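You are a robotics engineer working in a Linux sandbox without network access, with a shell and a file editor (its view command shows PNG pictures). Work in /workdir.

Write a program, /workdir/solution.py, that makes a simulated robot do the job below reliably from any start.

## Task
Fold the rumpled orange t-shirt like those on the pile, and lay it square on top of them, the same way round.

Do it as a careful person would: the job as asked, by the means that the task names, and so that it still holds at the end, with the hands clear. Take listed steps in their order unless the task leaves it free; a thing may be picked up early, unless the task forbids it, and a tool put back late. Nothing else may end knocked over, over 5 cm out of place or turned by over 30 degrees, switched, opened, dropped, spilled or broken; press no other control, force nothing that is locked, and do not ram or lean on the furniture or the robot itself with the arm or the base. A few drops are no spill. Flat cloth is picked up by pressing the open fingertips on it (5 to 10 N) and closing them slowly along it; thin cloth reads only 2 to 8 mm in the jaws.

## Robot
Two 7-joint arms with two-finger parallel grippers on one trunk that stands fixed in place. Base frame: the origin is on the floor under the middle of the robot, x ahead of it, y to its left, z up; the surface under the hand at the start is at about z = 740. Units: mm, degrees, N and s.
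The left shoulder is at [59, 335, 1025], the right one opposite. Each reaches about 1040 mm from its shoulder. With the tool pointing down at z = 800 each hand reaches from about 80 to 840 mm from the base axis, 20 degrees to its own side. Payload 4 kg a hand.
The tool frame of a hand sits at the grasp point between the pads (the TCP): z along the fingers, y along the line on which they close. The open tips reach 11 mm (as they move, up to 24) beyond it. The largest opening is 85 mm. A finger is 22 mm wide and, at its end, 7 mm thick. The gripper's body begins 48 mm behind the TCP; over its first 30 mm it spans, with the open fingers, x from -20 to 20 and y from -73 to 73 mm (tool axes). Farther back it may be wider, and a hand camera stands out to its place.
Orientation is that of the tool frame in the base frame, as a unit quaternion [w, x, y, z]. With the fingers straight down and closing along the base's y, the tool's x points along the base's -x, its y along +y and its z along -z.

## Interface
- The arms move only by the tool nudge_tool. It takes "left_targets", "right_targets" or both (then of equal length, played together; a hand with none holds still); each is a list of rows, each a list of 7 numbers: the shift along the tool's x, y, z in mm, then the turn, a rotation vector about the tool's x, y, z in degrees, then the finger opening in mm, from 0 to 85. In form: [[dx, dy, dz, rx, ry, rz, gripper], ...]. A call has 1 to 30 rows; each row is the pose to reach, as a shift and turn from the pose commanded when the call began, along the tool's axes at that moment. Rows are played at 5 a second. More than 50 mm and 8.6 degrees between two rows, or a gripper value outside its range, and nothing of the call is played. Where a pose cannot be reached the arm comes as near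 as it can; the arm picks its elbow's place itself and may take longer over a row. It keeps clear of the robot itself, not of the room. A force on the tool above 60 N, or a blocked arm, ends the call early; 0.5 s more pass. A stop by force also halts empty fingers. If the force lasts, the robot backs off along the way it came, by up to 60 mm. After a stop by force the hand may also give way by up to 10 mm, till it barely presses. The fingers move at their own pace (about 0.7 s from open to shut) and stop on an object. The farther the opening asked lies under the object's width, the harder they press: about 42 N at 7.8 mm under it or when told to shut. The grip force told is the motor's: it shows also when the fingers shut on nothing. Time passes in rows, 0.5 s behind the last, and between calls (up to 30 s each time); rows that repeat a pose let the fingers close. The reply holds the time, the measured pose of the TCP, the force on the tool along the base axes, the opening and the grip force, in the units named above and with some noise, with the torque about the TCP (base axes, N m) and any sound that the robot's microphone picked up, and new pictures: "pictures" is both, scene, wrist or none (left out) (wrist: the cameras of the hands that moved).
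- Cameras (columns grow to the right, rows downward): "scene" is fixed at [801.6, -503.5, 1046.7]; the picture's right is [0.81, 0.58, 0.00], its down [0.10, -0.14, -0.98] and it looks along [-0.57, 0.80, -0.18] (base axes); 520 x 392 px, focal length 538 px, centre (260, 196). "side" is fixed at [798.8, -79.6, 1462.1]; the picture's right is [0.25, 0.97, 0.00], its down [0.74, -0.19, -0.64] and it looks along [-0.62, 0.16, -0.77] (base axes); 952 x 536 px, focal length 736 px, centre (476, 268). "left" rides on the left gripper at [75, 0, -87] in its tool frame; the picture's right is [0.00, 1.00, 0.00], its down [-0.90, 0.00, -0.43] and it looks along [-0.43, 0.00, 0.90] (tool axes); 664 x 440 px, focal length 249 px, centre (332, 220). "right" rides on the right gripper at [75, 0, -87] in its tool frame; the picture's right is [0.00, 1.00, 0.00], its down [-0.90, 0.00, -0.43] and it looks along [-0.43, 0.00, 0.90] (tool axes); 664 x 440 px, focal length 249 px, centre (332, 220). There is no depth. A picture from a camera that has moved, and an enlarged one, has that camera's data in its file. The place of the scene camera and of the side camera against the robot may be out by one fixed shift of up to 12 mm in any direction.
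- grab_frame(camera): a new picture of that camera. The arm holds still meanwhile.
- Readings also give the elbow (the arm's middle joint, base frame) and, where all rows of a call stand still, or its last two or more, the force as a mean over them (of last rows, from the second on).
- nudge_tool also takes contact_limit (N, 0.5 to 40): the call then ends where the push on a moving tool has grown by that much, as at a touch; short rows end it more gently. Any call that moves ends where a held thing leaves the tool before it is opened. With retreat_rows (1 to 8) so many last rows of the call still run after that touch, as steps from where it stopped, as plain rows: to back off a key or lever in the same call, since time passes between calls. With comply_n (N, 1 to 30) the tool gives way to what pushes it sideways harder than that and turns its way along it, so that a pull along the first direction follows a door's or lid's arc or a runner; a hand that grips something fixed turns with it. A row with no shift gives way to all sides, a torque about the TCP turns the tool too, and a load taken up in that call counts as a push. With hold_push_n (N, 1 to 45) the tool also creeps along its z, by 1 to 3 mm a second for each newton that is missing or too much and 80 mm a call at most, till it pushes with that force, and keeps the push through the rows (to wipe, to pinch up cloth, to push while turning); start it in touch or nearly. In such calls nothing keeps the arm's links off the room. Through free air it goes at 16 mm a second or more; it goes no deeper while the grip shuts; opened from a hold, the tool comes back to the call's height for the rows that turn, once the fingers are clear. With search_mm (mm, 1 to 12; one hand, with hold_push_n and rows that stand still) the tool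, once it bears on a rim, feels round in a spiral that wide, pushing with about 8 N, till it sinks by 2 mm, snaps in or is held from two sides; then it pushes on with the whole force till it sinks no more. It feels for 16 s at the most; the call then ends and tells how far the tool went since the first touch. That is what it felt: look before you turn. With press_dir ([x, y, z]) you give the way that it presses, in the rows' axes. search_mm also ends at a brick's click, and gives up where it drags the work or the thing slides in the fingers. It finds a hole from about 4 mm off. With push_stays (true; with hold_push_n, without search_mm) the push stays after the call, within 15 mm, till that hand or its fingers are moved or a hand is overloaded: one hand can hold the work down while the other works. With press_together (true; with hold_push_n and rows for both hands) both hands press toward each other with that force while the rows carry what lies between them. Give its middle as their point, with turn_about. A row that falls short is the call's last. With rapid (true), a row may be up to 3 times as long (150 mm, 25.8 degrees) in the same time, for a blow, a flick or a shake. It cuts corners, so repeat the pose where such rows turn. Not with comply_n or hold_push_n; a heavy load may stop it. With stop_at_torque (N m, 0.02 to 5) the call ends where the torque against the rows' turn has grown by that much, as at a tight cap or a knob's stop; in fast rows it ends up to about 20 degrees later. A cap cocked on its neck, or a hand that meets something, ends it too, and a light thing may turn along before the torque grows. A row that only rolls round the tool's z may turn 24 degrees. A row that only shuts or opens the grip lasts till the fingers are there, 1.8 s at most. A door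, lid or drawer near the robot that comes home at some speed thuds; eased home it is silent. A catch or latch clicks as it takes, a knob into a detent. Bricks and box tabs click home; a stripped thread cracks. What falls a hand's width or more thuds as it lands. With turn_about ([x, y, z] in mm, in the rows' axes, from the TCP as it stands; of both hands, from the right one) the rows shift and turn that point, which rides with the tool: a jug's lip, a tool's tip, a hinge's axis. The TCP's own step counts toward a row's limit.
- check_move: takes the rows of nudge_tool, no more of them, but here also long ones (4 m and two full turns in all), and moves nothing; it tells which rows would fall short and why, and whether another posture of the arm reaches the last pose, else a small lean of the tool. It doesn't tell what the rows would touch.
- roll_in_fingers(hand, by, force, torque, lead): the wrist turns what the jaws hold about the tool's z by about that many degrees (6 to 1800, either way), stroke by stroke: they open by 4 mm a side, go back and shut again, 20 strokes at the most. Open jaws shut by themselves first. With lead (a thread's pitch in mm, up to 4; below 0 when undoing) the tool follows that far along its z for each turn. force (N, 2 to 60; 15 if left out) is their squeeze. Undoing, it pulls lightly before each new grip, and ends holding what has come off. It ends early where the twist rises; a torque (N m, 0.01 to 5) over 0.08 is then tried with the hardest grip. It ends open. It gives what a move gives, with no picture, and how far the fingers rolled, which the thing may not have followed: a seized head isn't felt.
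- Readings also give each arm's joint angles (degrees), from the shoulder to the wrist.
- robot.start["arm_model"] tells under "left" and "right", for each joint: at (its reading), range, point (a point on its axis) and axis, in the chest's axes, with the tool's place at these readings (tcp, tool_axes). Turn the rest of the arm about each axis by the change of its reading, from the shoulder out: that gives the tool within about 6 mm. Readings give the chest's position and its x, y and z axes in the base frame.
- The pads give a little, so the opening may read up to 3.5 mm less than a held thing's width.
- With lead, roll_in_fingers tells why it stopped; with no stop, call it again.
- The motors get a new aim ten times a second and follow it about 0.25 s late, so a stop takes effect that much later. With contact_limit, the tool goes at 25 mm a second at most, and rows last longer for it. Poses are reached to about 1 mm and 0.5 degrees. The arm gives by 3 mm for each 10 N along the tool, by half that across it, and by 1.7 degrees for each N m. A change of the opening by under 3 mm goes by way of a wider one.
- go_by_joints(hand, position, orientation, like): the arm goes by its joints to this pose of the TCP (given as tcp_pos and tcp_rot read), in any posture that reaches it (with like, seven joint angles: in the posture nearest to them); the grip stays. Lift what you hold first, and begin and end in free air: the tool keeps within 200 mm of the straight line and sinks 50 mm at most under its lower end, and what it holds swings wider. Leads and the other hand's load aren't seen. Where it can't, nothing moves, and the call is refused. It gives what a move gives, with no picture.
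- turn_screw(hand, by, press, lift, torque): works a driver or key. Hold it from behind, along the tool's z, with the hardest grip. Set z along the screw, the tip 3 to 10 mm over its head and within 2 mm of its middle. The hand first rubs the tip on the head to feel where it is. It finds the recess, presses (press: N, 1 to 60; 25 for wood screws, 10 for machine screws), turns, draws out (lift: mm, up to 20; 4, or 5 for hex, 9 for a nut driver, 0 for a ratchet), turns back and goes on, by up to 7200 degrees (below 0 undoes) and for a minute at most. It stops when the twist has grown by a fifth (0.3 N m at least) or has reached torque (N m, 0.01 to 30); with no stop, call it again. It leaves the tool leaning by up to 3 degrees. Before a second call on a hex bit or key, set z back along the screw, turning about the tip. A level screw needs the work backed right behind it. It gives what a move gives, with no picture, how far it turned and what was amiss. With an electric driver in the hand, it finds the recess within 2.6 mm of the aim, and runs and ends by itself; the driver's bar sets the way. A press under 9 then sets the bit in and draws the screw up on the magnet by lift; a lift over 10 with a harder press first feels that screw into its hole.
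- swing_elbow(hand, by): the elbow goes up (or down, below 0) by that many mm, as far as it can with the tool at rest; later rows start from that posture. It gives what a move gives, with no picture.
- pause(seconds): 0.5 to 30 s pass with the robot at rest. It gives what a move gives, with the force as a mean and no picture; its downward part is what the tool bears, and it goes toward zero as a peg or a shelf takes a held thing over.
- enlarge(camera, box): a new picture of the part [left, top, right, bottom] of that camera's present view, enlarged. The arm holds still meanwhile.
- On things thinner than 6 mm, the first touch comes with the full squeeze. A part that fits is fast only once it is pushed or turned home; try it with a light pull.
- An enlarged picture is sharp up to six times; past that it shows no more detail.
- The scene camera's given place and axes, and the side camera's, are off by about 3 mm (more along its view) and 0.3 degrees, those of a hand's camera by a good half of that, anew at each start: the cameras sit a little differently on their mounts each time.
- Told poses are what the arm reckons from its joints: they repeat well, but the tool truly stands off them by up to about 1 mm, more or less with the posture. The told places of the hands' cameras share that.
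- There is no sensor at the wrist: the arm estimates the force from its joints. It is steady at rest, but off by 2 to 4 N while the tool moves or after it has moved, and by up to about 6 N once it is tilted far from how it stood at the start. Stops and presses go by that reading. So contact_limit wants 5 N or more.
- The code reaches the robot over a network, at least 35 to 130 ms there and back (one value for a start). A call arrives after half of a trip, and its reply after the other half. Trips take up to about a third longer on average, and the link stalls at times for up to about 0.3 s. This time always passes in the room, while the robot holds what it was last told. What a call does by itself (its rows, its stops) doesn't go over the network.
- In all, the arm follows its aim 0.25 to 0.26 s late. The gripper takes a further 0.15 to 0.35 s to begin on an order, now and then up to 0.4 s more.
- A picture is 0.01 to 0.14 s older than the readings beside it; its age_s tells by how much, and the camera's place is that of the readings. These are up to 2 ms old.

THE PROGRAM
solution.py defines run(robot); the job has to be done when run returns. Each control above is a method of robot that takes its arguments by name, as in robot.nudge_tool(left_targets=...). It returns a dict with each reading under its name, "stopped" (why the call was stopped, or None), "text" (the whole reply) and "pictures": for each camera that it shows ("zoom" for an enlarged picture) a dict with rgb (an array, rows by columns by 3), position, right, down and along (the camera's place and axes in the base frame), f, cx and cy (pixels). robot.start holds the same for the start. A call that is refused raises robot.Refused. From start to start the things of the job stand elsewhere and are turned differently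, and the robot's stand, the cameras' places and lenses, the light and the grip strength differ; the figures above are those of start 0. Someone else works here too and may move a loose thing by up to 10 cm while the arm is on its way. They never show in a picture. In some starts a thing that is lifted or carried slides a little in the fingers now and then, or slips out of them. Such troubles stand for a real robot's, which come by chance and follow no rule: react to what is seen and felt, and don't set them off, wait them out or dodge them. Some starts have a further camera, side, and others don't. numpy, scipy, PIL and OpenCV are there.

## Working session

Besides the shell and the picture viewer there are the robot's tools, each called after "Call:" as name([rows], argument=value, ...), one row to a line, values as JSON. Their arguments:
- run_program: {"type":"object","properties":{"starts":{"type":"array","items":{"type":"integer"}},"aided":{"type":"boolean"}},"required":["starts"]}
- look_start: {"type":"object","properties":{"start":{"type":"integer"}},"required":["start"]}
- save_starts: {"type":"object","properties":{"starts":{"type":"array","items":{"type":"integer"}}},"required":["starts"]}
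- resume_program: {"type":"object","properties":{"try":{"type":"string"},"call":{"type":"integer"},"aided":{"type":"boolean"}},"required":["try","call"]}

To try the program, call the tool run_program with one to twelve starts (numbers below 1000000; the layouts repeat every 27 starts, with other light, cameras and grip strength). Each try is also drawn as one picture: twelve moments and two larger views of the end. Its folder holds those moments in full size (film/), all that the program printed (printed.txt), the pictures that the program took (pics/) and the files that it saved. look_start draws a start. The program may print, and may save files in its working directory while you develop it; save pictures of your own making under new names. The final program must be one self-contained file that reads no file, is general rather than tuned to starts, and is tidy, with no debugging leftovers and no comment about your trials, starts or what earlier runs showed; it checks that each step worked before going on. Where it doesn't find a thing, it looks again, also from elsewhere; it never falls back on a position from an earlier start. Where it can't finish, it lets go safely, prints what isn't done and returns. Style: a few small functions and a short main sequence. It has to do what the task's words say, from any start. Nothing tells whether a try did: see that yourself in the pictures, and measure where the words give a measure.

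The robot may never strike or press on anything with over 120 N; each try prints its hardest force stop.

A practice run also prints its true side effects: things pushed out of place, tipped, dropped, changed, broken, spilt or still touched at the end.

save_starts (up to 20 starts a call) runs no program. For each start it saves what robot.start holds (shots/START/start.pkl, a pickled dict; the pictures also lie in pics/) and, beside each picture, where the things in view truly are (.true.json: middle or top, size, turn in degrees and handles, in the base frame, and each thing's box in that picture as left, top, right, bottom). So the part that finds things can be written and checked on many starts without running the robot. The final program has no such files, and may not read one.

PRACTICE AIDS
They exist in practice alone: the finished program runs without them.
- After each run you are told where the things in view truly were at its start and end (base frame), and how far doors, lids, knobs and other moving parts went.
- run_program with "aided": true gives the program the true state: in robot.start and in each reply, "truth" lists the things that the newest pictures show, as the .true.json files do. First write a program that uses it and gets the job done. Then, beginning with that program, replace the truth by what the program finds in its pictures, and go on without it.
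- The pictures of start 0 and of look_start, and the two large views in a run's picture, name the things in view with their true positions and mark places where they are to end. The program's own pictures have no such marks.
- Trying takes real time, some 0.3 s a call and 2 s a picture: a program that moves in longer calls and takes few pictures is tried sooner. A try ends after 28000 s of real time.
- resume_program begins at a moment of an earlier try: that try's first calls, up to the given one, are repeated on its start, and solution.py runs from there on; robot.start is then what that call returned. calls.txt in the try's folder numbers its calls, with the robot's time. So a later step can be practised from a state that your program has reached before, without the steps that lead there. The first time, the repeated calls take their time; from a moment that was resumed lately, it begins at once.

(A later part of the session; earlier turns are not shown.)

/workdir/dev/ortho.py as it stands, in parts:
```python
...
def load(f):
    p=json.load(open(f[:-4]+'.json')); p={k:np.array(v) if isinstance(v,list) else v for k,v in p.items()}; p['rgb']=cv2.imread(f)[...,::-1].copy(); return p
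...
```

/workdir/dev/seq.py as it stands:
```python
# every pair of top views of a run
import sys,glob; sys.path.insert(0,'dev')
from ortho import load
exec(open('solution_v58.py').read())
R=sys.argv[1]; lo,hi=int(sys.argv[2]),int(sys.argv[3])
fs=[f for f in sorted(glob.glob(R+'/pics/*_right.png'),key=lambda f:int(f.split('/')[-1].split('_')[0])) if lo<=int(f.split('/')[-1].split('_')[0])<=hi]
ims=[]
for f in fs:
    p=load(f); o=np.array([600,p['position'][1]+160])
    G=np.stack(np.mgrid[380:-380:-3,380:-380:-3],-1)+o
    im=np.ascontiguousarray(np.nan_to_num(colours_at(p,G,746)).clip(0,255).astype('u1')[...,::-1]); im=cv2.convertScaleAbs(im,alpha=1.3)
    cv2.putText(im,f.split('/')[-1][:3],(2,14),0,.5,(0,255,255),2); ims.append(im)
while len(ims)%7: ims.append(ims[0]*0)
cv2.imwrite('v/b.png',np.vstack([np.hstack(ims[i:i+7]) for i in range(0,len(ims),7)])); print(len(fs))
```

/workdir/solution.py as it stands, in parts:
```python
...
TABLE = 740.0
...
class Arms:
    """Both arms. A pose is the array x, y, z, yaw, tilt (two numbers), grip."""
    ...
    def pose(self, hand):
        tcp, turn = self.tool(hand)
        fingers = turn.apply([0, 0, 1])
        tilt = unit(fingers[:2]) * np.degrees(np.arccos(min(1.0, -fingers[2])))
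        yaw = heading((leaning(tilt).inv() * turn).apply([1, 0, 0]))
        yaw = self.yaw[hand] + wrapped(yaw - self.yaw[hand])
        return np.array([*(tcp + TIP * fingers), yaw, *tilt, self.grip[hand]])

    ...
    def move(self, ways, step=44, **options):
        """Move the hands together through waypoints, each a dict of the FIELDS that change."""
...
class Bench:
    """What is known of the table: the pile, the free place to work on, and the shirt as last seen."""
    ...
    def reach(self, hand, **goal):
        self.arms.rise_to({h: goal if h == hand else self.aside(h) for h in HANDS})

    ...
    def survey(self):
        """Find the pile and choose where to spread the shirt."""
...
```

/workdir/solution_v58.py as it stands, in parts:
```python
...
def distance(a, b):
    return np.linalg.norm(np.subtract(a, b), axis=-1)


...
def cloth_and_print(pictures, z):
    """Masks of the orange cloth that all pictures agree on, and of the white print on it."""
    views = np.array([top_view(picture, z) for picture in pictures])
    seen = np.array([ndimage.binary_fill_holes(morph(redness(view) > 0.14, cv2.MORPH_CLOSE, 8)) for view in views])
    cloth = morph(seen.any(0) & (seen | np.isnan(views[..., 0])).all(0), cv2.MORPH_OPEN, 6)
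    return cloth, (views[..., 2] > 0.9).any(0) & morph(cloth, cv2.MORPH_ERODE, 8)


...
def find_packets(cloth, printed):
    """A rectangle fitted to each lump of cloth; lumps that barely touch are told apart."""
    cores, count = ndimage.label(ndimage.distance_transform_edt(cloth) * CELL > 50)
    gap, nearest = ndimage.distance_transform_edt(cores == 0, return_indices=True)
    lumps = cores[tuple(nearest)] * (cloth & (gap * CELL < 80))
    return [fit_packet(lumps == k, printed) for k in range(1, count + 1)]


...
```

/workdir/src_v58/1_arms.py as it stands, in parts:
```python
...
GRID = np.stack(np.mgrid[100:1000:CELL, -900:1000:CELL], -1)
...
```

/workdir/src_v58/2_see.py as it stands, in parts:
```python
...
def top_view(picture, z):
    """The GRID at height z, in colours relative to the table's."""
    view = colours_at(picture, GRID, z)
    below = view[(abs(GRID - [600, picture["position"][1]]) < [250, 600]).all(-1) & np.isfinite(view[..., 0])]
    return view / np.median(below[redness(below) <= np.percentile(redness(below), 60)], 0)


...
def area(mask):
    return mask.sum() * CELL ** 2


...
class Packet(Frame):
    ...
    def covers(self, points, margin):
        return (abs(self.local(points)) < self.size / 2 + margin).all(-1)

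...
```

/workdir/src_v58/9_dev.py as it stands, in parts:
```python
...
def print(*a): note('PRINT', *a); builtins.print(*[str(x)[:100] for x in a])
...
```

View /workdir/runs/062_start2700/film.png

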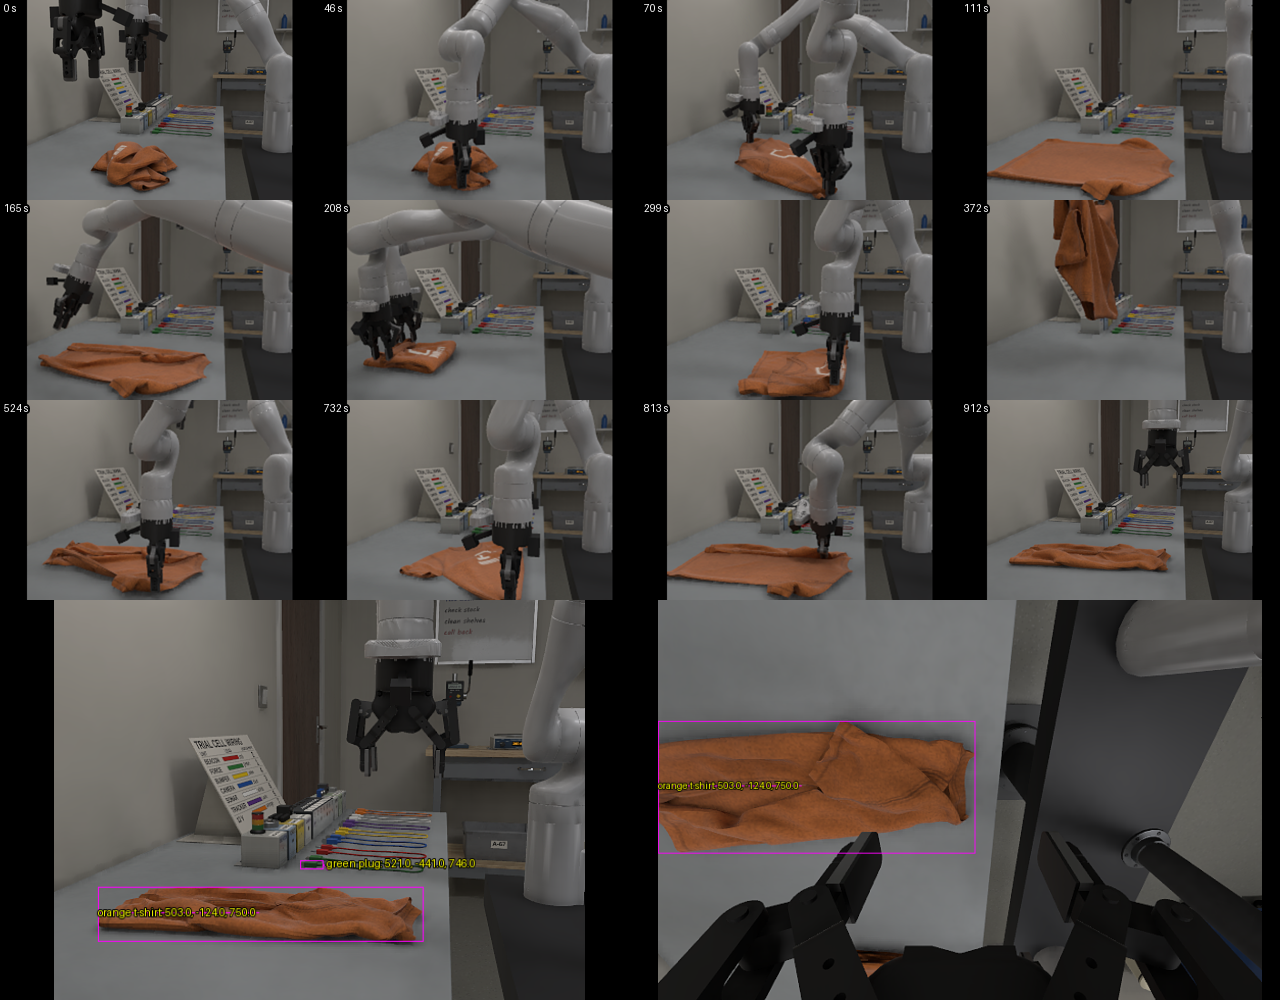

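```bash
cd /workdir && cp solution.py solution_v62.py && python3 dev/seq.py runs/062_start2700 10 600; tail -60 runs/062_start2700/calls.txt | tr '\n' ';'; echo; grep go_by runs/062_start2700/calls.txt | tr '\n' ';'; ls runs/062_start2700/pics | grep -v json | tail -24 | tr '\n' ' '; python3 dev/judge.py 062
```

```text
39
352 788.9 s grab_frame;353 792.2 s nudge_tool;354 793.4 s nudge_tool;355 795.6 s nudge_tool;356 798.5 s nudge_tool;357 799.7 s nudge_tool;358 800.9 s nudge_tool;359 804.1 s nudge_tool;360 804.2 s grab_frame;361 804.3 s grab_frame;362 807.3 s nudge_tool;363 808.6 s nudge_tool;364 811.2 s nudge_tool;365 813.4 s nudge_tool;366 814.8 s nudge_tool;367 816.2 s nudge_tool;368 822.8 s nudge_tool;369 825.8 s nudge_tool;370 828.3 s nudge_tool;371 828.4 s grab_frame;372 828.5 s grab_frame;373 831.0 s nudge_tool;374 832.2 s nudge_tool;375 834.6 s nudge_tool;376 837.0 s nudge_tool;377 839.1 s nudge_tool;378 841.3 s nudge_tool;379 844.3 s nudge_tool;380 844.4 s grab_frame;381 844.5 s grab_frame;382 847.6 s nudge_tool;383 849.0 s nudge_tool;384 850.6 s nudge_tool;385 854.4 s nudge_tool;386 855.8 s nudge_tool;387 857.0 s nudge_tool;388 863.6 s nudge_tool;389 866.8 s nudge_tool;390 869.4 s nudge_tool;391 869.5 s grab_frame;392 869.6 s grab_frame;393 874.4 s nudge_tool;394 876.0 s nudge_tool;395 878.8 s nudge_tool;396 884.7 s nudge_tool;397 888.0 s nudge_tool;398 889.4 s nudge_tool;399 890.4 s nudge_tool;400 894.1 s nudge_tool;401 901.3 s go_by_joints;402 901.4 s grab_frame;403 901.5 s grab_frame;404 905.2 s nudge_tool;405 906.8 s nudge_tool;406 907.7 s nudge_tool;407 908.5 s nudge_tool;408 909.4 s nudge_tool;409 910.1 s nudge_tool;410 910.9 s nudge_tool;411 912.1 s nudge_tool;
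1 8.6 s go_by_joints;2 18.2 s go_by_joints;401 901.3 s go_by_joints;331_left.png 332_right.png 343_left.png 344_right.png 354_left.png 355_right.png 365_left.png 366_right.png 377_left.png 378_right.png 388_left.png 389_right.png 400_left.png 401_right.png 409_left.png 410_right.png 421_left.png 422_right.png 430_left.png 431_right.png 442_left.png 443_right.png 453_left.png 454_right.png 2700 ?? TypeError("unsupported operand type(s) for -: 'NoneType' and 'float'") Setback: the folded shirt is not like those on the pile
While spreading the shirt: an arm fell short of its aim
Setback: the folded shirt is not like those on the pile
Trying again: an arm fell short of its aim
Setback: an arm fell short of its aim
While putting the shirt down: an arm fell short of its aim
While putting the shirt down: an arm fell short of its aim
While putting the shirt down: an arm fell short of its aim
Setback: an arm fell short of its aim
While putting the shirt down: a move was stopped: stopped in row 1 (left hand): the arm was blocked (hand on the other arm); the commanded pose is now the measured one
Not done: the shirt does not lie neatly folded on the pile.

5401 packet [242. 204.] pile [229. 204.] overhang [9. 0.] turn -0.9 full 0.94 jut 4 shift [ 9. -5.] 
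8102 packet [236. 226.] pile [231. 206.] overhang [ 8. 12.] turn 0.6 full 0.91 jut 3 shift [ 7. -2.] 
10806 packet [229. 218.] pile [229. 204.] overhang [ 1. 12.] turn 0.6 full 0.91 jut 5 shift [1. 1.] 
13507 packet [239. 203.] pile [228. 205.] overhang [6. 7.] turn -1.3 full 0.90 jut 8 shift [ 1. -3.] 
16214 packet [237. 215.] pile [229. 204.] overhang [1. 9.] turn -2.3 full 0.92 jut 2 shift [-2.  2.] 
18918 packet [242. 207.] pile [228. 204.] overhang [7. 5.] turn -0.8 full 0.94 jut 3 shift [1. 6.] 
21619 packet [239. 216.] pile [228. 204.] overhang [ 5. 12.] turn -2.0 full 0.90 jut 6 shift [2. 3.] 
24321 packet [241. 209.] pile [229. 205.] overhang [9. 8.] turn -0.0 full 0.93 jut 4 shift [3. 6.] 
27023 packet [238. 219.] pile [229. 205.] overhang [ 8. 11.] turn 0.6 full 0.90 jut 6 shift [12.  2.] Trying again: a move was stopped: stopped in row 4 (left hand): the held thing left the tool; the commanded pose is now the measured one
29725 packet [237. 195.] pile [227. 203.] overhang [ 7. -0.] turn 1.6 full 0.91 jut 4 shift [ 2. -0.] Setback: the shirt does not lie square on the pile
32426 packet [239. 203.] pile [228. 204.] overhang [3. 8.] turn -0.8 full 0.93 jut 7 shift [ 5. 10.] Trying again: a side did not stay folded | Setback: the folded shirt is not like those on the pile | While spreading the shirt: the fingers shut on nothing
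```

View /workdir/v/b.png

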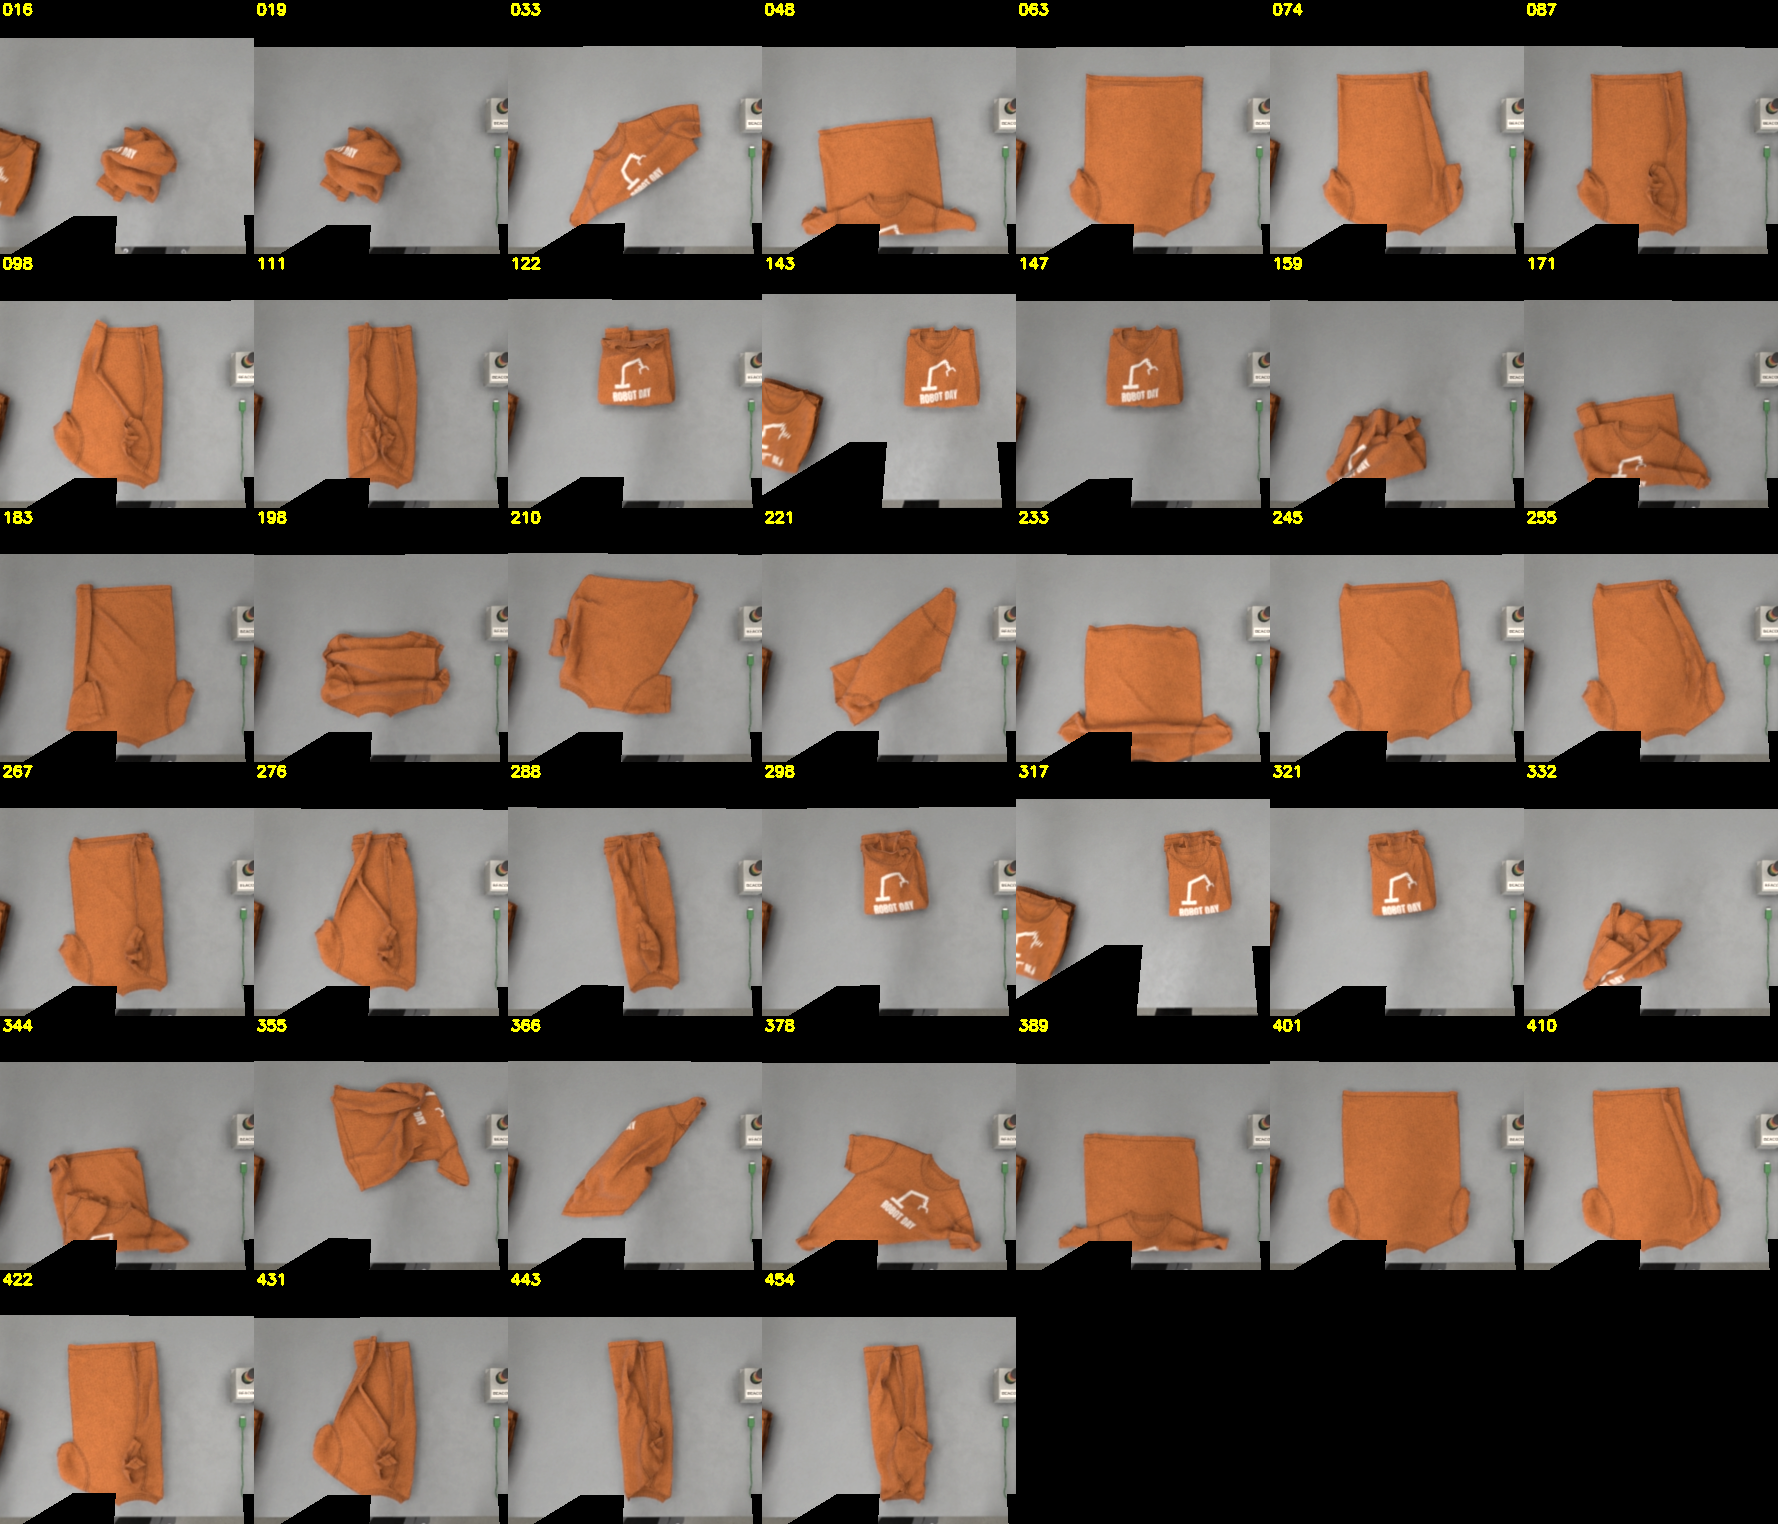

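View /workdir/v/a.png

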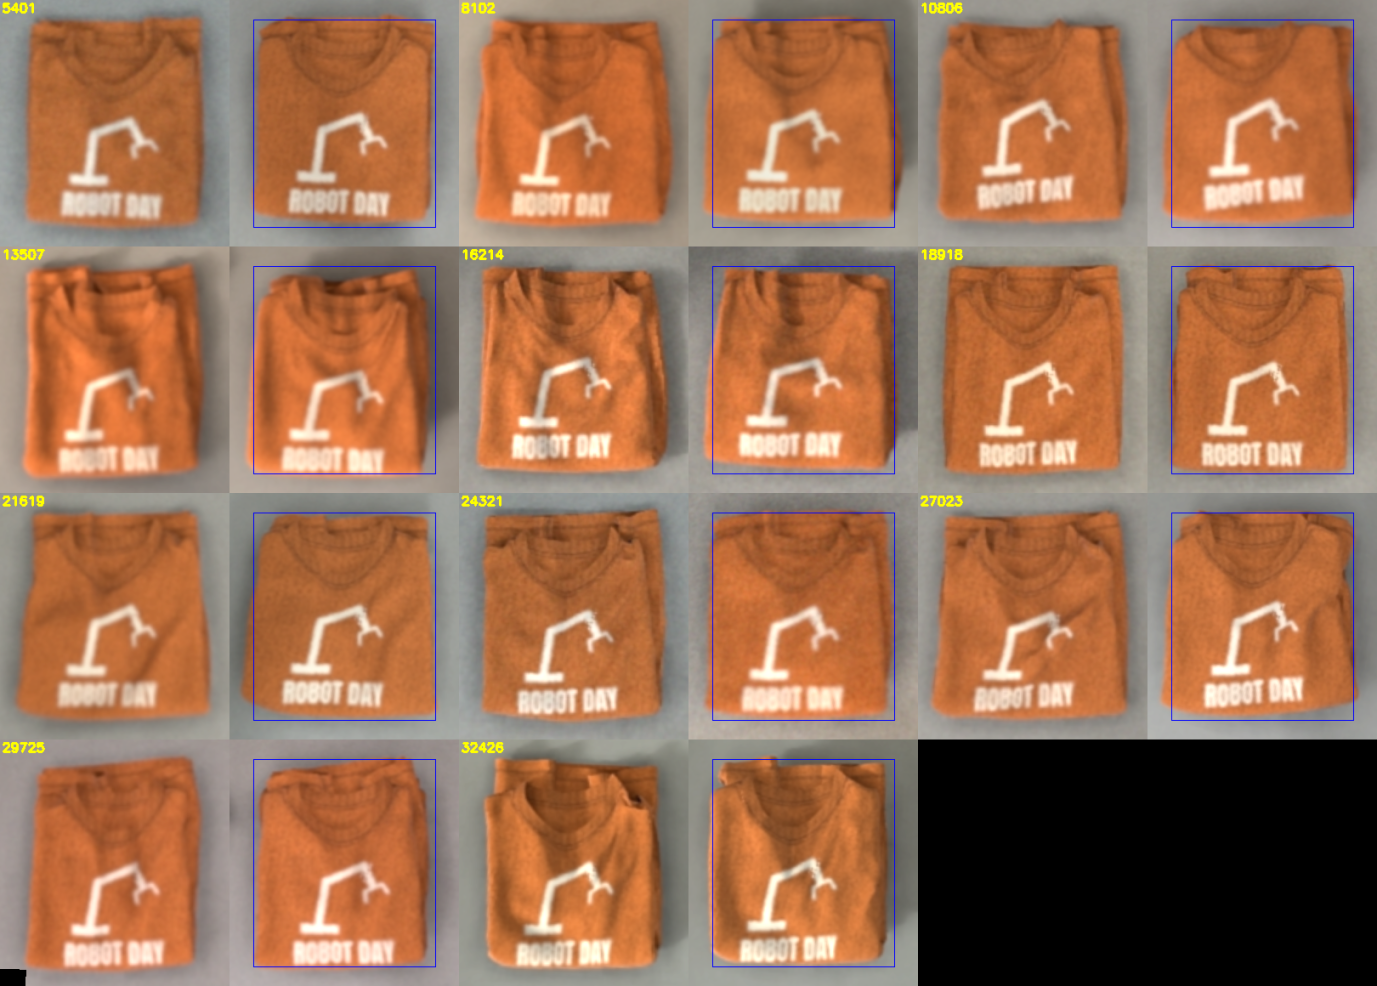

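```bash
cd /workdir && cat > dev/wid.py <<'E'
import sys,glob; sys.path.insert(0,'dev')
from ortho import load
from multiprocessing import Pool
exec(open('solution_v58.py').read())
np.set_printoptions(precision=0,suppress=True)
num=lambda f:int(f.split('/')[-1].split('_')[0])
def one(R):
    fs=[f for f in sorted(glob.glob(R+'/pics/*.png'),key=num) if num(f)>0]
    P=[load(f) for f in fs[:2]]
    s=max([p for p in find_packets(*cloth_and_print(P,765)) if p.fullness>.85 and p.size.min()>150],key=lambda p:p.fullness)
    out=f'{R[5:]} survey {s.size}'; k=0
    for f in fs:
        p=load(f)
        if p['position'][2]>1300: continue
        on_pile=distance(p['position'][:2],s.origin)<120
        q=min(find_packets(*cloth_and_print([p],775 if on_pile else 752)),key=lambda q:distance(q.origin,p['position'][:2]))
        if not on_pile: out+=f' | packet {q.size} f{q.fullness:.2f} j{q.jut:.0f}'
        elif k==0: out+=f' pile {q.size}'; k=1
    return out
Rs=sorted(glob.glob('runs/058*')+glob.glob('runs/059*')+glob.glob('runs/060*')+glob.glob('runs/062*'))
with Pool(4) as pool: print('\n'.join(pool.map(one,Rs)))
E
time python3 dev/wid.py; sed -n 150,172p runs/062_start2700/calls.txt | tr '\n' ';'; echo; ls runs/062_start2700/pics | grep -v json | tr '\n' ' ' | cut -c1-900; echo; grep -n grab runs/062_start2700/calls.txt | cut -d: -f1 | tr '\n' ' '
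```

```text
058_start207 survey [232. 207.] pile [228. 202.] | packet [240. 214.] f0.93 j6
058_start208 survey [229. 206.] pile [227. 203.] | packet [233. 234.] f0.90 j8 | packet [232. 204.] f0.93 j7
058_start209 survey [232. 208.] pile [229. 205.] | packet [228. 215.] f0.90 j7
058_start210 survey [230. 208.] pile [229. 204.] | packet [241. 209.] f0.91 j8
058_start211 survey [235. 207.] pile [228. 204.] | packet [245. 210.] f0.92 j2
058_start212 survey [227. 209.] pile [231. 207.] | packet [242. 220.] f0.94 j4
058_start213 survey [232. 208.] pile [230. 205.] | packet [239. 207.] f0.95 j2
058_start214 survey [232. 206.] pile [229. 204.] | packet [241. 216.] f0.94 j3
058_start215 survey [227. 208.] pile [228. 204.] | packet [235. 202.] f0.92 j3
058_start216 survey [235. 208.] pile [229. 204.] | packet [240. 214.] f0.93 j4
058_start217 survey [237. 204.] pile [230. 205.] | packet [240. 218.] f0.93 j5
058_start218 survey [232. 208.] pile [228. 203.] | packet [228. 215.] f0.91 j5
059_start219 survey [235. 213.] pile [228. 203.] | packet [233. 229.] f0.93 j4
059_start220 survey [234. 208.] pile [229. 204.] | packet [241. 226.] f0.92 j3
059_start221 survey [237. 209.] pile [229. 203.] | packet [247. 190.] f0.95 j4 | packet [242. 206.] f0.93 j3
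059_start222 survey [232. 208.] pile [230. 205.] | packet [236. 215.] f0.93 j2
059_start223 survey [233. 209.] pile [229. 205.] | packet [244. 222.] f0.94 j2
059_start224 survey [232. 206.] pile [228. 204.] | packet [244. 220.] f0.93 j2
059_start225 survey [232. 208.] pile [229. 205.] | packet [235. 196.] f0.94 j5
059_start226 survey [231. 206.] pile [226. 202.] | packet [236. 206.] f0.94 j4
059_start227 survey [230. 205.] pile [231. 206.] | packet [243. 212.] f0.93 j4
059_start228 survey [227. 207.] pile [229. 204.] | packet [235. 214.] f0.94 j6
059_start229 survey [232. 208.] pile [226. 202.] | packet [238. 209.] f0.95 j3
059_start230 survey [233. 208.] pile [228. 203.] | packet [235. 204.] f0.93 j3
060_start120909 survey [231. 213.] pile [228. 204.] | packet [230. 207.] f0.92 j6
060_start17041 survey [232. 208.] pile [229. 205.] | packet [240. 208.] f0.95 j4
060_start231 survey [232. 210.] pile [228. 205.] | packet [237. 210.] f0.94 j3
060_start232 survey [237. 206.] pile [231. 206.] | packet [240. 212.] f0.93 j5
060_start233 survey [227. 208.] pile [229. 204.] | packet [245. 207.] f0.93 j4
060_start30218 survey [237. 207.] pile [229. 202.] | packet [235. 214.] f0.95 j4
060_start333335 survey [233. 208.] pile [229. 205.] | packet [242. 208.] f0.94 j2
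060_start480126 survey [233. 206.] pile [228. 203.] | packet [245. 216.] f0.95 j4
060_start5003 survey [232. 206.] pile [230. 206.] | packet [236. 210.] f0.95 j2
060_start64577 survey [234. 208.] pile [230. 205.] | packet [244. 206.] f0.95 j4
060_start702254 survey [230. 214.] pile [229. 205.] | packet [243. 217.] f0.96 j4
060_start911873 survey [234. 207.] pile [230. 205.] | packet [242. 207.] f0.92 j3
062_start10806 survey [231. 207.] pile [229. 204.] | packet [229. 218.] f0.93 j6
062_start13507 survey [228. 208.] pile [228. 205.] | packet [239. 203.] f0.93 j4
062_start16214 survey [233. 207.] pile [229. 204.] | packet [237. 215.] f0.95 j4
062_start18918 survey [233. 208.] pile [228. 204.] | packet [242. 207.] f0.96 j2
062_start21619 survey [231. 208.] pile [228. 204.] | packet [239. 216.] f0.89 j7
062_start24321 survey [235. 209.] pile [229. 205.] | packet [241. 209.] f0.93 j3
062_start2700 survey [236. 207.] pile [229. 205.] | packet [232. 218.] f0.90 j5 | packet [241. 177.] f0.91 j8
062_start27023 survey [231. 208.] pile [229. 205.] | packet [238. 219.] f0.92 j8
062_start29725 survey [231. 206.] pile [227. 202.] | packet [233. 205.] f0.85 j11 | packet [237. 195.] f0.91 j5
062_start32426 survey [228. 208.] pile [228. 204.] | packet [233. 210.] f0.87 j13 | packet [239. 203.] f0.93 j2
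062_start5401 survey [236. 208.] pile [229. 204.] | packet [242. 204.] f0.94 j3
062_start8102 survey [236. 209.] pile [231. 206.] | packet [236. 226.] f0.93 j1
150 330.1 s grab_frame;151 333.2 s nudge_tool;152 334.4 s nudge_tool;153 338.4 s nudge_tool;154 342.6 s nudge_tool;155 344.5 s nudge_tool;156 346.5 s nudge_tool;157 351.1 s nudge_tool;158 352.5 s nudge_tool;159 353.5 s nudge_tool;160 354.8 s nudge_tool;161 356.6 s nudge_tool;162 356.7 s grab_frame;163 356.8 s grab_frame;164 359.8 s nudge_tool;165 361.2 s nudge_tool;166 368.6 s nudge_tool;167 372.1 s nudge_tool;168 374.8 s nudge_tool;169 380.2 s nudge_tool;170 382.3 s nudge_tool;171 383.3 s nudge_tool;172 385.5 s nudge_tool;
000_left.png 000_right.png 000_scene.png 000_side.png 006_left.png 007_right.png 015_left.png 016_right.png 018_left.png 019_right.png 032_left.png 033_right.png 047_left.png 048_right.png 062_left.png 063_right.png 073_left.png 074_right.png 086_left.png 087_right.png 097_left.png 098_right.png 110_left.png 111_right.png 121_left.png 122_right.png 141_left.png 143_right.png 146_left.png 147_right.png 158_left.png 159_right.png 170_left.png 171_right.png 182_left.png 183_right.png 197_left.png 198_right.png 209_left.png 210_right.png 220_left.png 221_right.png 232_left.png 233_right.png 244_left.png 245_right.png 254_left.png 255_right.png 266_left.png 267_right.png 275_left.png 276_right.png 287_left.png 288_right.png 297_left.png 298_right.png 315_left.png 317_right.png 320_left.png 321_right.png 331_left.png 332_right.png 343_left.png 344_right.png 354_left.png 355_right.png 365_left.

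4 5 11 12 14 15 24 25 35 36 46 47 55 56 66 67 75 76 86 87 95 96 112 114 117 118 127 128 138 139 149 150 162 163 173 174 183 184 194 195 205 206 214 215 225 226 234 235 245 246 254 255 271 273 276 277 286 287 297 298 308 309 318 319 329 330 340 341 351 352 360 361 371 372 380 381 391 392 402 403 
real	0m26.241s
user	0m45.963s
sys	0m3.944s
```

```bash
cd /workdir && cat > /tmp/t.py <<'E'
import sys,glob; sys.path.insert(0,'dev')
from ortho import load
from multiprocessing import Pool
exec(open('solution_v62.py').read())
np.set_printoptions(precision=2,suppress=True)
R='runs/062_start2700/pics/'
for f,z in (('141_left',775),('141_left',770),('141_left',780),('143_right',752),('317_right',752)):
    p=load(R+f+'.png'); c,pr=cloth_and_print([p],z)
    for q in find_packets(c,pr): print(f,z,q, area(pr&q.covers(GRID,0)))
num=lambda f:int(f.split('/')[-1].split('_')[0])
def one(R):
    out=R[5:]
    for f in sorted(glob.glob(R+'/pics/*.png'),key=num):
        if num(f)==0: continue
        p=load(f)
        if p['position'][2]>1300: continue
        c,pr=cloth_and_print([p],760); v=top_view(p,760)
        q=min(find_packets(c,pr),key=lambda q:distance(q.origin,p['position'][:2])); m=q.covers(GRID,-8)&c
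        out+=' | %4d b99 %.2f med %.2f'%(area(pr&m),np.nanpercentile(v[m][:,2],98),np.nanmedian(v[m][:,2]))
    return out
Rs=sorted(glob.glob('runs/058*')+glob.glob('runs/059*')+glob.glob('runs/060*')+glob.glob('runs/062*'))
with Pool(4) as pool: print('\n'.join(pool.map(one,Rs)))
E
python3 /tmp/t.py
```

```text
141_left 775 Packet(origin=array([467.41, 373.73]), angle=np.float64(-15.345450646988741), size=array([229.16, 205.11]), collar_end=np.float64(204.17361918279), fullness=np.float64(0.91754522930705), jut=np.float64(2.348097356855533), emblem=array([461.35, 378.73])) 2864.0
141_left 775 Packet(origin=array([600.96, -80.88]), angle=np.float64(0.952999646706252), size=array([162.19, 210.65]), collar_end=np.float64(188.0677292393141), fullness=np.float64(0.8944904181184669), jut=np.float64(6.82789325004795), emblem=array([628.87, -84.42])) 3960.0
141_left 770 Packet(origin=array([467.54, 373.67]), angle=np.float64(-15.323136000451832), size=array([232.24, 207.16]), collar_end=np.float64(206.28423123098656), fullness=np.float64(0.9168051216472728), jut=np.float64(2.3675040467098682), emblem=array([461.64, 379.11])) 2952.0
141_left 770 Packet(origin=array([602.16, -84.66]), angle=np.float64(0.8529179860064873), size=array([164.36, 214.11]), collar_end=np.float64(190.0350951346312), fullness=np.float64(0.8982833990830579), jut=np.float64(7.406480542360214), emblem=array([631.3 , -89.25])) 4068.0
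141_left 780 Packet(origin=array([467.09, 373.72]), angle=np.float64(-15.338471759742609), size=array([227.48, 202.81]), collar_end=np.float64(201.90069324075057), fullness=np.float64(0.9146605009455471), jut=np.float64(2.5250853740593726), emblem=array([460.86, 379.41])) 2796.0
141_left 780 Packet(origin=array([599.14, -75.9 ]), angle=np.float64(0.7719672331652728), size=array([158.71, 208.56]), collar_end=np.float64(186.03547383386143), fullness=np.float64(0.893088996045256), jut=np.float64(7.042081882654571), emblem=array([626.69, -79.08])) 3900.0
143_right 752 Packet(origin=array([469.37, 389.87]), angle=np.float64(-16.4713288541602), size=array([249.04, 226.62]), collar_end=np.float64(215.12763904585472), fullness=np.float64(0.9097586511987886), jut=np.float64(1.4972269975880437), emblem=array([454.6 , 404.57])) 3420.0
143_right 752 Packet(origin=array([640.2 , -98.27]), angle=np.float64(0.8369875799819825), size=array([232.42, 217.62]), collar_end=np.float64(198.0914421463046), fullness=np.float64(0.9011854741896759), jut=np.float64(4.967953733394339), emblem=array([634.05, -88.92])) 4488.0
317_right 752 Packet(origin=array([469.7, 390. ]), angle=np.float64(-16.598329805252284), size=array([250.73, 226.98]), collar_end=np.float64(215.127856570113), fullness=np.float64(0.9098192850220305), jut=np.float64(1.3819756467743218), emblem=array([453.71, 404.69])) 3472.0
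317_right 752 Packet(origin=array([ 648.86, -108.37]), angle=np.float64(6.154200902769205), size=array([240.55, 177.48]), collar_end=np.float64(162.99569663672682), fullness=np.float64(0.9145668074438329), jut=np.float64(7.944426960704391), emblem=array([ 614.49, -105.6 ])) 2028.0
058_start207 | 3692 b99 1.37 med 0.35 | 4796 b99 1.43 med 0.41 | 2628 b99 1.38 med 0.40
058_start208 | 3400 b99 1.31 med 0.33 | 4088 b99 1.25 med 0.36 | 3340 b99 1.29 med 0.33 | 1716 b99 1.21 med 0.35 | 3288 b99 1.32 med 0.36
058_start209 | 2712 b99 1.19 med 0.30 | 4260 b99 1.36 med 0.38 | 4684 b99 1.23 med 0.35
058_start210 | 3552 b99 1.31 med 0.34 | 4852 b99 1.38 med 0.39 | 3500 b99 1.30 med 0.37
058_start211 | 3608 b99 1.36 med 0.33 | 2036 b99 1.33 med 0.38 | 2460 b99 1.32 med 0.38
058_start212 | 3420 b99 1.34 med 0.33 | 4348 b99 1.34 med 0.39 | 5360 b99 1.34 med 0.37
058_start213 | 3592 b99 1.32 med 0.34 | 4956 b99 1.39 med 0.40 | 5768 b99 1.38 med 0.38
058_start214 | 3396 b99 1.38 med 0.34 | 4328 b99 1.30 med 0.37 | 5488 b99 1.46 med 0.41
058_start215 | 3468 b99 1.30 med 0.34 | 1952 b99 1.26 med 0.38 | 2356 b99 1.27 med 0.37
058_start216 | 2884 b99 1.18 med 0.29 | 1980 b99 1.34 med 0.35 | 2204 b99 1.26 med 0.33
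058_start217 | 3628 b99 1.39 med 0.36 | 5384 b99 1.76 med 0.47 | 5508 b99 1.47 med 0.42
058_start218 | 3560 b99 1.39 med 0.35 | 4276 b99 1.41 med 0.39 | 5412 b99 1.41 med 0.40
059_start219 | 3452 b99 1.39 med 0.36 | 3840 b99 1.22 med 0.37 | 5460 b99 1.47 med 0.42
059_start220 | 3368 b99 1.37 med 0.32 | 4104 b99 1.36 med 0.38 | 5352 b99 1.39 med 0.35
059_start221 | 2936 b99 1.22 med 0.34 | 2032 b99 1.34 med 0.37 | 2952 b99 1.23 med 0.34 | 2032 b99 1.34 med 0.38 | 2516 b99 1.31 med 0.38
059_start222 | 2612 b99 1.15 med 0.29 | 4292 b99 1.35 med 0.38 | 4764 b99 1.21 med 0.32
059_start223 | 4788 b99 1.74 med 0.42 | 2996 b99 1.59 med 0.36 | 2700 b99 1.52 med 0.42
059_start224 | 3420 b99 1.34 med 0.32 | 1824 b99 1.28 med 0.35 | 2308 b99 1.30 med 0.37
059_start225 | 3536 b99 1.35 med 0.34 | 4804 b99 1.40 med 0.37 | 5648 b99 1.38 med 0.37
059_start226 | 3232 b99 1.33 med 0.33 | 4688 b99 1.37 med 0.38 | 5152 b99 1.38 med 0.37
059_start227 | 3808 b99 1.43 med 0.36 | 4584 b99 1.44 med 0.38 | 3760 b99 1.49 med 0.39
059_start228 | 2932 b99 1.21 med 0.32 | 4448 b99 1.35 med 0.38 | 5044 b99 1.30 med 0.37
059_start229 | 3520 b99 1.33 med 0.34 | 4820 b99 1.41 med 0.39 | 5368 b99 1.31 med 0.37
059_start230 | 3960 b99 1.40 med 0.35 | 4524 b99 1.39 med 0.36 | 6200 b99 1.54 med 0.42
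060_start120909 | 3516 b99 1.34 med 0.35 | 3780 b99 1.20 med 0.35 | 5424 b99 1.38 med 0.40
060_start17041 | 3316 b99 1.31 med 0.31 | 4428 b99 1.30 med 0.39 | 5492 b99 1.38 med 0.36
060_start231 | 3420 b99 1.38 med 0.34 | 4120 b99 1.32 med 0.35 | 5448 b99 1.49 med 0.40
060_start232 | 3872 b99 1.43 med 0.37 | 5776 b99 1.85 med 0.49 | 5732 b99 1.39 med 0.39
060_start233 | 3248 b99 1.28 med 0.33 | 1892 b99 1.24 med 0.36 | 2344 b99 1.26 med 0.39
060_start30218 | 2988 b99 1.24 med 0.34 | 4316 b99 1.37 med 0.38 | 5096 b99 1.30 med 0.39
060_start333335 | 2436 b99 1.14 med 0.31 | 3436 b99 1.38 med 0.38 | 4520 b99 1.21 med 0.37
060_start480126 | 3412 b99 1.38 med 0.34 | 2524 b99 1.30 med 0.33 | 3404 b99 1.41 med 0.40
060_start5003 | 3560 b99 1.36 med 0.35 | 4436 b99 1.30 med 0.38 | 5760 b99 1.40 med 0.39
060_start64577 | 2736 b99 1.19 med 0.32 | 2916 b99 1.41 med 0.38 | 2996 b99 1.24 med 0.34
060_start702254 | 3616 b99 1.35 med 0.35 | 4588 b99 1.37 med 0.40 | 5648 b99 1.38 med 0.40
060_start911873 | 3876 b99 1.41 med 0.37 | 3316 b99 1.31 med 0.39 | 2764 b99 1.44 med 0.42
062_start10806 | 3440 b99 1.29 med 0.32 | 4244 b99 1.28 med 0.36 | 5724 b99 1.36 med 0.37
062_start13507 | 4032 b99 1.42 med 0.37 | 1900 b99 1.34 med 0.38 | 2608 b99 1.41 med 0.42
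062_start16214 | 3652 b99 1.39 med 0.35 | 4592 b99 1.48 med 0.42 | 5748 b99 1.42 med 0.39
062_start18918 | 3448 b99 1.37 med 0.34 | 4448 b99 1.42 med 0.38 | 5468 b99 1.43 med 0.39
062_start21619 | 3196 b99 1.26 med 0.32 | 4180 b99 1.23 med 0.36 | 5148 b99 1.31 med 0.36
062_start24321 | 3512 b99 1.31 med 0.32 | 2984 b99 1.43 med 0.38 | 5768 b99 1.36 med 0.35
062_start2700 | 3060 b99 1.25 med 0.31 | 4372 b99 1.36 med 0.39 | 3008 b99 1.23 med 0.31 | 1920 b99 1.39 med 0.38
062_start27023 | 3504 b99 1.39 med 0.33 | 4332 b99 1.37 med 0.39 | 5436 b99 1.42 med 0.38
062_start29725 | 3320 b99 1.30 med 0.33 | 4324 b99 1.35 med 0.38 | 4788 b99 1.34 med 0.37 | 3320 b99 1.30 med 0.33 | 1808 b99 1.29 med 0.37 | 2244 b99 1.28 med 0.36
062_start32426 | 3380 b99 1.37 med 0.33 | 4412 b99 1.43 med 0.39 | 3340 b99 1.38 med 0.33 | 1832 b99 1.32 med 0.37 | 2136 b99 1.28 med 0.36
062_start5401 | 2720 b99 1.18 med 0.31 | 4672 b99 1.31 med 0.36 | 5080 b99 1.24 med 0.36
062_start8102 | 3740 b99 1.34 med 0.35 | 4392 b99 1.33 med 0.37 | 6212 b99 1.43 med 0.42
```

```bash
cd /workdir && sed -n 1,15p runs/062_start2700/calls.txt | tr '\n' ';'; echo; python3 - <<'E'
import glob
for R in sorted(glob.glob('runs/054*')+glob.glob('runs/058*')+glob.glob('runs/059*')+glob.glob('runs/060*')+glob.glob('runs/062*')):
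    c=[l.split() for l in open(R+'/calls.txt')]; t=[float(x[1]) for x in c]; n=[x[3] for x in c]
    # feel of the pile: call 8; later feels: third call of each long stretch of nudges
    out=[round(t[7]-t[6],1)]
    g=[i for i,x in enumerate(n) if x=='grab_frame']
    for a,b in zip(g,g[1:]):
        if b-a==16: out.append(('tab',round(t[a+3]-t[a+2],1)))
        if b-a in (24,25,26): out.append(('pile',round(t[b-13]-t[b-14],1)))
    print(R[5:],*out)
E
```

```text
1 8.6 s go_by_joints;2 18.2 s go_by_joints;3 19.4 s nudge_tool;4 19.5 s grab_frame;5 19.6 s grab_frame;6 22.0 s nudge_tool;7 23.2 s nudge_tool;8 25.7 s nudge_tool;9 28.1 s nudge_tool;10 30.7 s nudge_tool;11 30.8 s grab_frame;12 30.9 s grab_frame;13 33.4 s nudge_tool;14 33.5 s grab_frame;15 33.6 s grab_frame;
054_start114 5.2
054_start115 5.2
054_start116 5.2
054_start117 5.5
054_start118 5.4
054_start119 5.1
054_start120 5.2
054_start121 5.2
054_start122 5.3
054_start123 5.2
054_start124 5.2
054_start125 5.1
058_start207 5.2 ('tab', 2.7) ('pile', 2.8)
058_start208 5.3 ('tab', 2.7) ('tab', 2.9) ('pile', 2.6)
058_start209 5.1 ('tab', 2.9) ('pile', 2.6)
058_start210 5.3 ('tab', 2.7) ('pile', 2.6)
058_start211 5.2 ('tab', 2.8) ('pile', 2.5)
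058_start212 5.3 ('tab', 2.7) ('pile', 2.6)
058_start213 5.4 ('tab', 2.8) ('pile', 2.7)
058_start214 5.3 ('tab', 2.8) ('pile', 2.7)
058_start215 5.2 ('tab', 2.8) ('pile', 2.5)
058_start216 5.3 ('tab', 2.6) ('pile', 2.6)
058_start217 5.2 ('tab', 2.8) ('pile', 2.5)
058_start218 5.2 ('tab', 2.6) ('pile', 2.6)
059_start219 5.1 ('tab', 2.7) ('pile', 2.7)
059_start220 5.3 ('tab', 2.7) ('pile', 2.7)
059_start221 5.2 ('tab', 2.7) ('tab', 2.9) ('pile', 2.0)
059_start222 5.4 ('tab', 2.4) ('pile', 2.7)
059_start223 5.3 ('tab', 2.6) ('pile', 2.6)
059_start224 5.3 ('tab', 2.7) ('pile', 2.5)
059_start225 5.3 ('tab', 2.7) ('pile', 2.6)
059_start226 5.2 ('tab', 2.7) ('pile', 2.6)
059_start227 5.1 ('tab', 2.7) ('pile', 2.6)
059_start228 5.2 ('tab', 2.7) ('pile', 2.6)
059_start229 5.1 ('tab', 2.6) ('pile', 2.6)
059_start230 5.3 ('tab', 2.7) ('pile', 2.7)
060_start120909 5.1 ('tab', 2.6) ('pile', 2.6)
060_start17041 5.2 ('tab', 2.7) ('pile', 2.5)
060_start231 5.4 ('tab', 2.7) ('pile', 2.6)
060_start232 5.2 ('tab', 2.5) ('pile', 2.7)
060_start233 5.2 ('tab', 2.8) ('pile', 2.6)
060_start30218 5.2 ('tab', 2.7) ('pile', 2.5)
060_start333335 5.2 ('tab', 2.7) ('pile', 2.6)
060_start480126 5.5 ('tab', 2.4) ('pile', 2.6)
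060_start5003 5.3 ('tab', 2.6) ('pile', 2.6)
060_start64577 5.3 ('tab', 2.7) ('pile', 2.7)
060_start702254 5.2 ('tab', 2.6) ('pile', 2.6)
060_start911873 5.2 ('tab', 2.4) ('pile', 2.6)
062_start10806 5.5 ('tab', 2.8) ('pile', 2.6)
062_start13507 5.2 ('tab', 2.6) ('pile', 2.6)
062_start16214 5.2 ('tab', 2.6) ('pile', 2.7)
062_start18918 5.3 ('tab', 2.7) ('pile', 2.5)
062_start21619 5.1 ('tab', 2.8) ('pile', 2.6)
062_start24321 5.2 ('tab', 2.8) ('pile', 2.8)
062_start2700 2.5 ('tab', 2.9) ('tab', 2.5)
062_start27023 5.2 ('tab', 2.9) ('pile', 2.6)
062_start29725 5.1 ('tab', 2.7) ('pile', 2.5) ('tab', 2.7) ('pile', 2.7)
062_start32426 5.3 ('tab', 2.7) ('tab', 2.7) ('pile', 2.7)
062_start5401 5.3 ('tab', 2.9) ('pile', 2.6)
062_start8102 5.3 ('tab', 2.4) ('pile', 2.6)
```

```bash
cd /workdir && cp solution_v62.py solution.py && cat >> solution.py <<'E'


def run(robot):
    bench = Bench(Arms(robot)); arms = bench.arms
    def show(tag, hand):
        r = arms.reading
        print(tag, 't %.1f z %.1f' % (r['time'], arms.pose(hand)[2]), 'F', r[hand + '_wrist_force'], str(r['stopped'])[:110])
    def feel(hand, place, yaw, start):
        bench.reach(hand, xy=place, z=start + 90, yaw=yaw, tilt=(0, 0), grip=60)
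        for rep in range(2):
            arms.move({hand: [dict(z=start)]}, step=30); show('start', hand)
            for k in range(4):
                z = arms.pose(hand)[2]
                arms.move({hand: [dict(z=TABLE)]}, step=4.5, contact_limit=5); show('touch', hand)
                if z < 790 or (rep and arms.pose(hand)[2] < 790): break
            arms.move({hand: [dict(z=arms.pose(hand)[2] + 45)]}, contact_limit=30); show('off', hand)
        raise KeyboardInterrupt
    bench.feel = feel
    try:
        bench.survey()
    except KeyboardInterrupt:
        pass
    raise RuntimeError("probe only")
E
```

```text
(no output)
```

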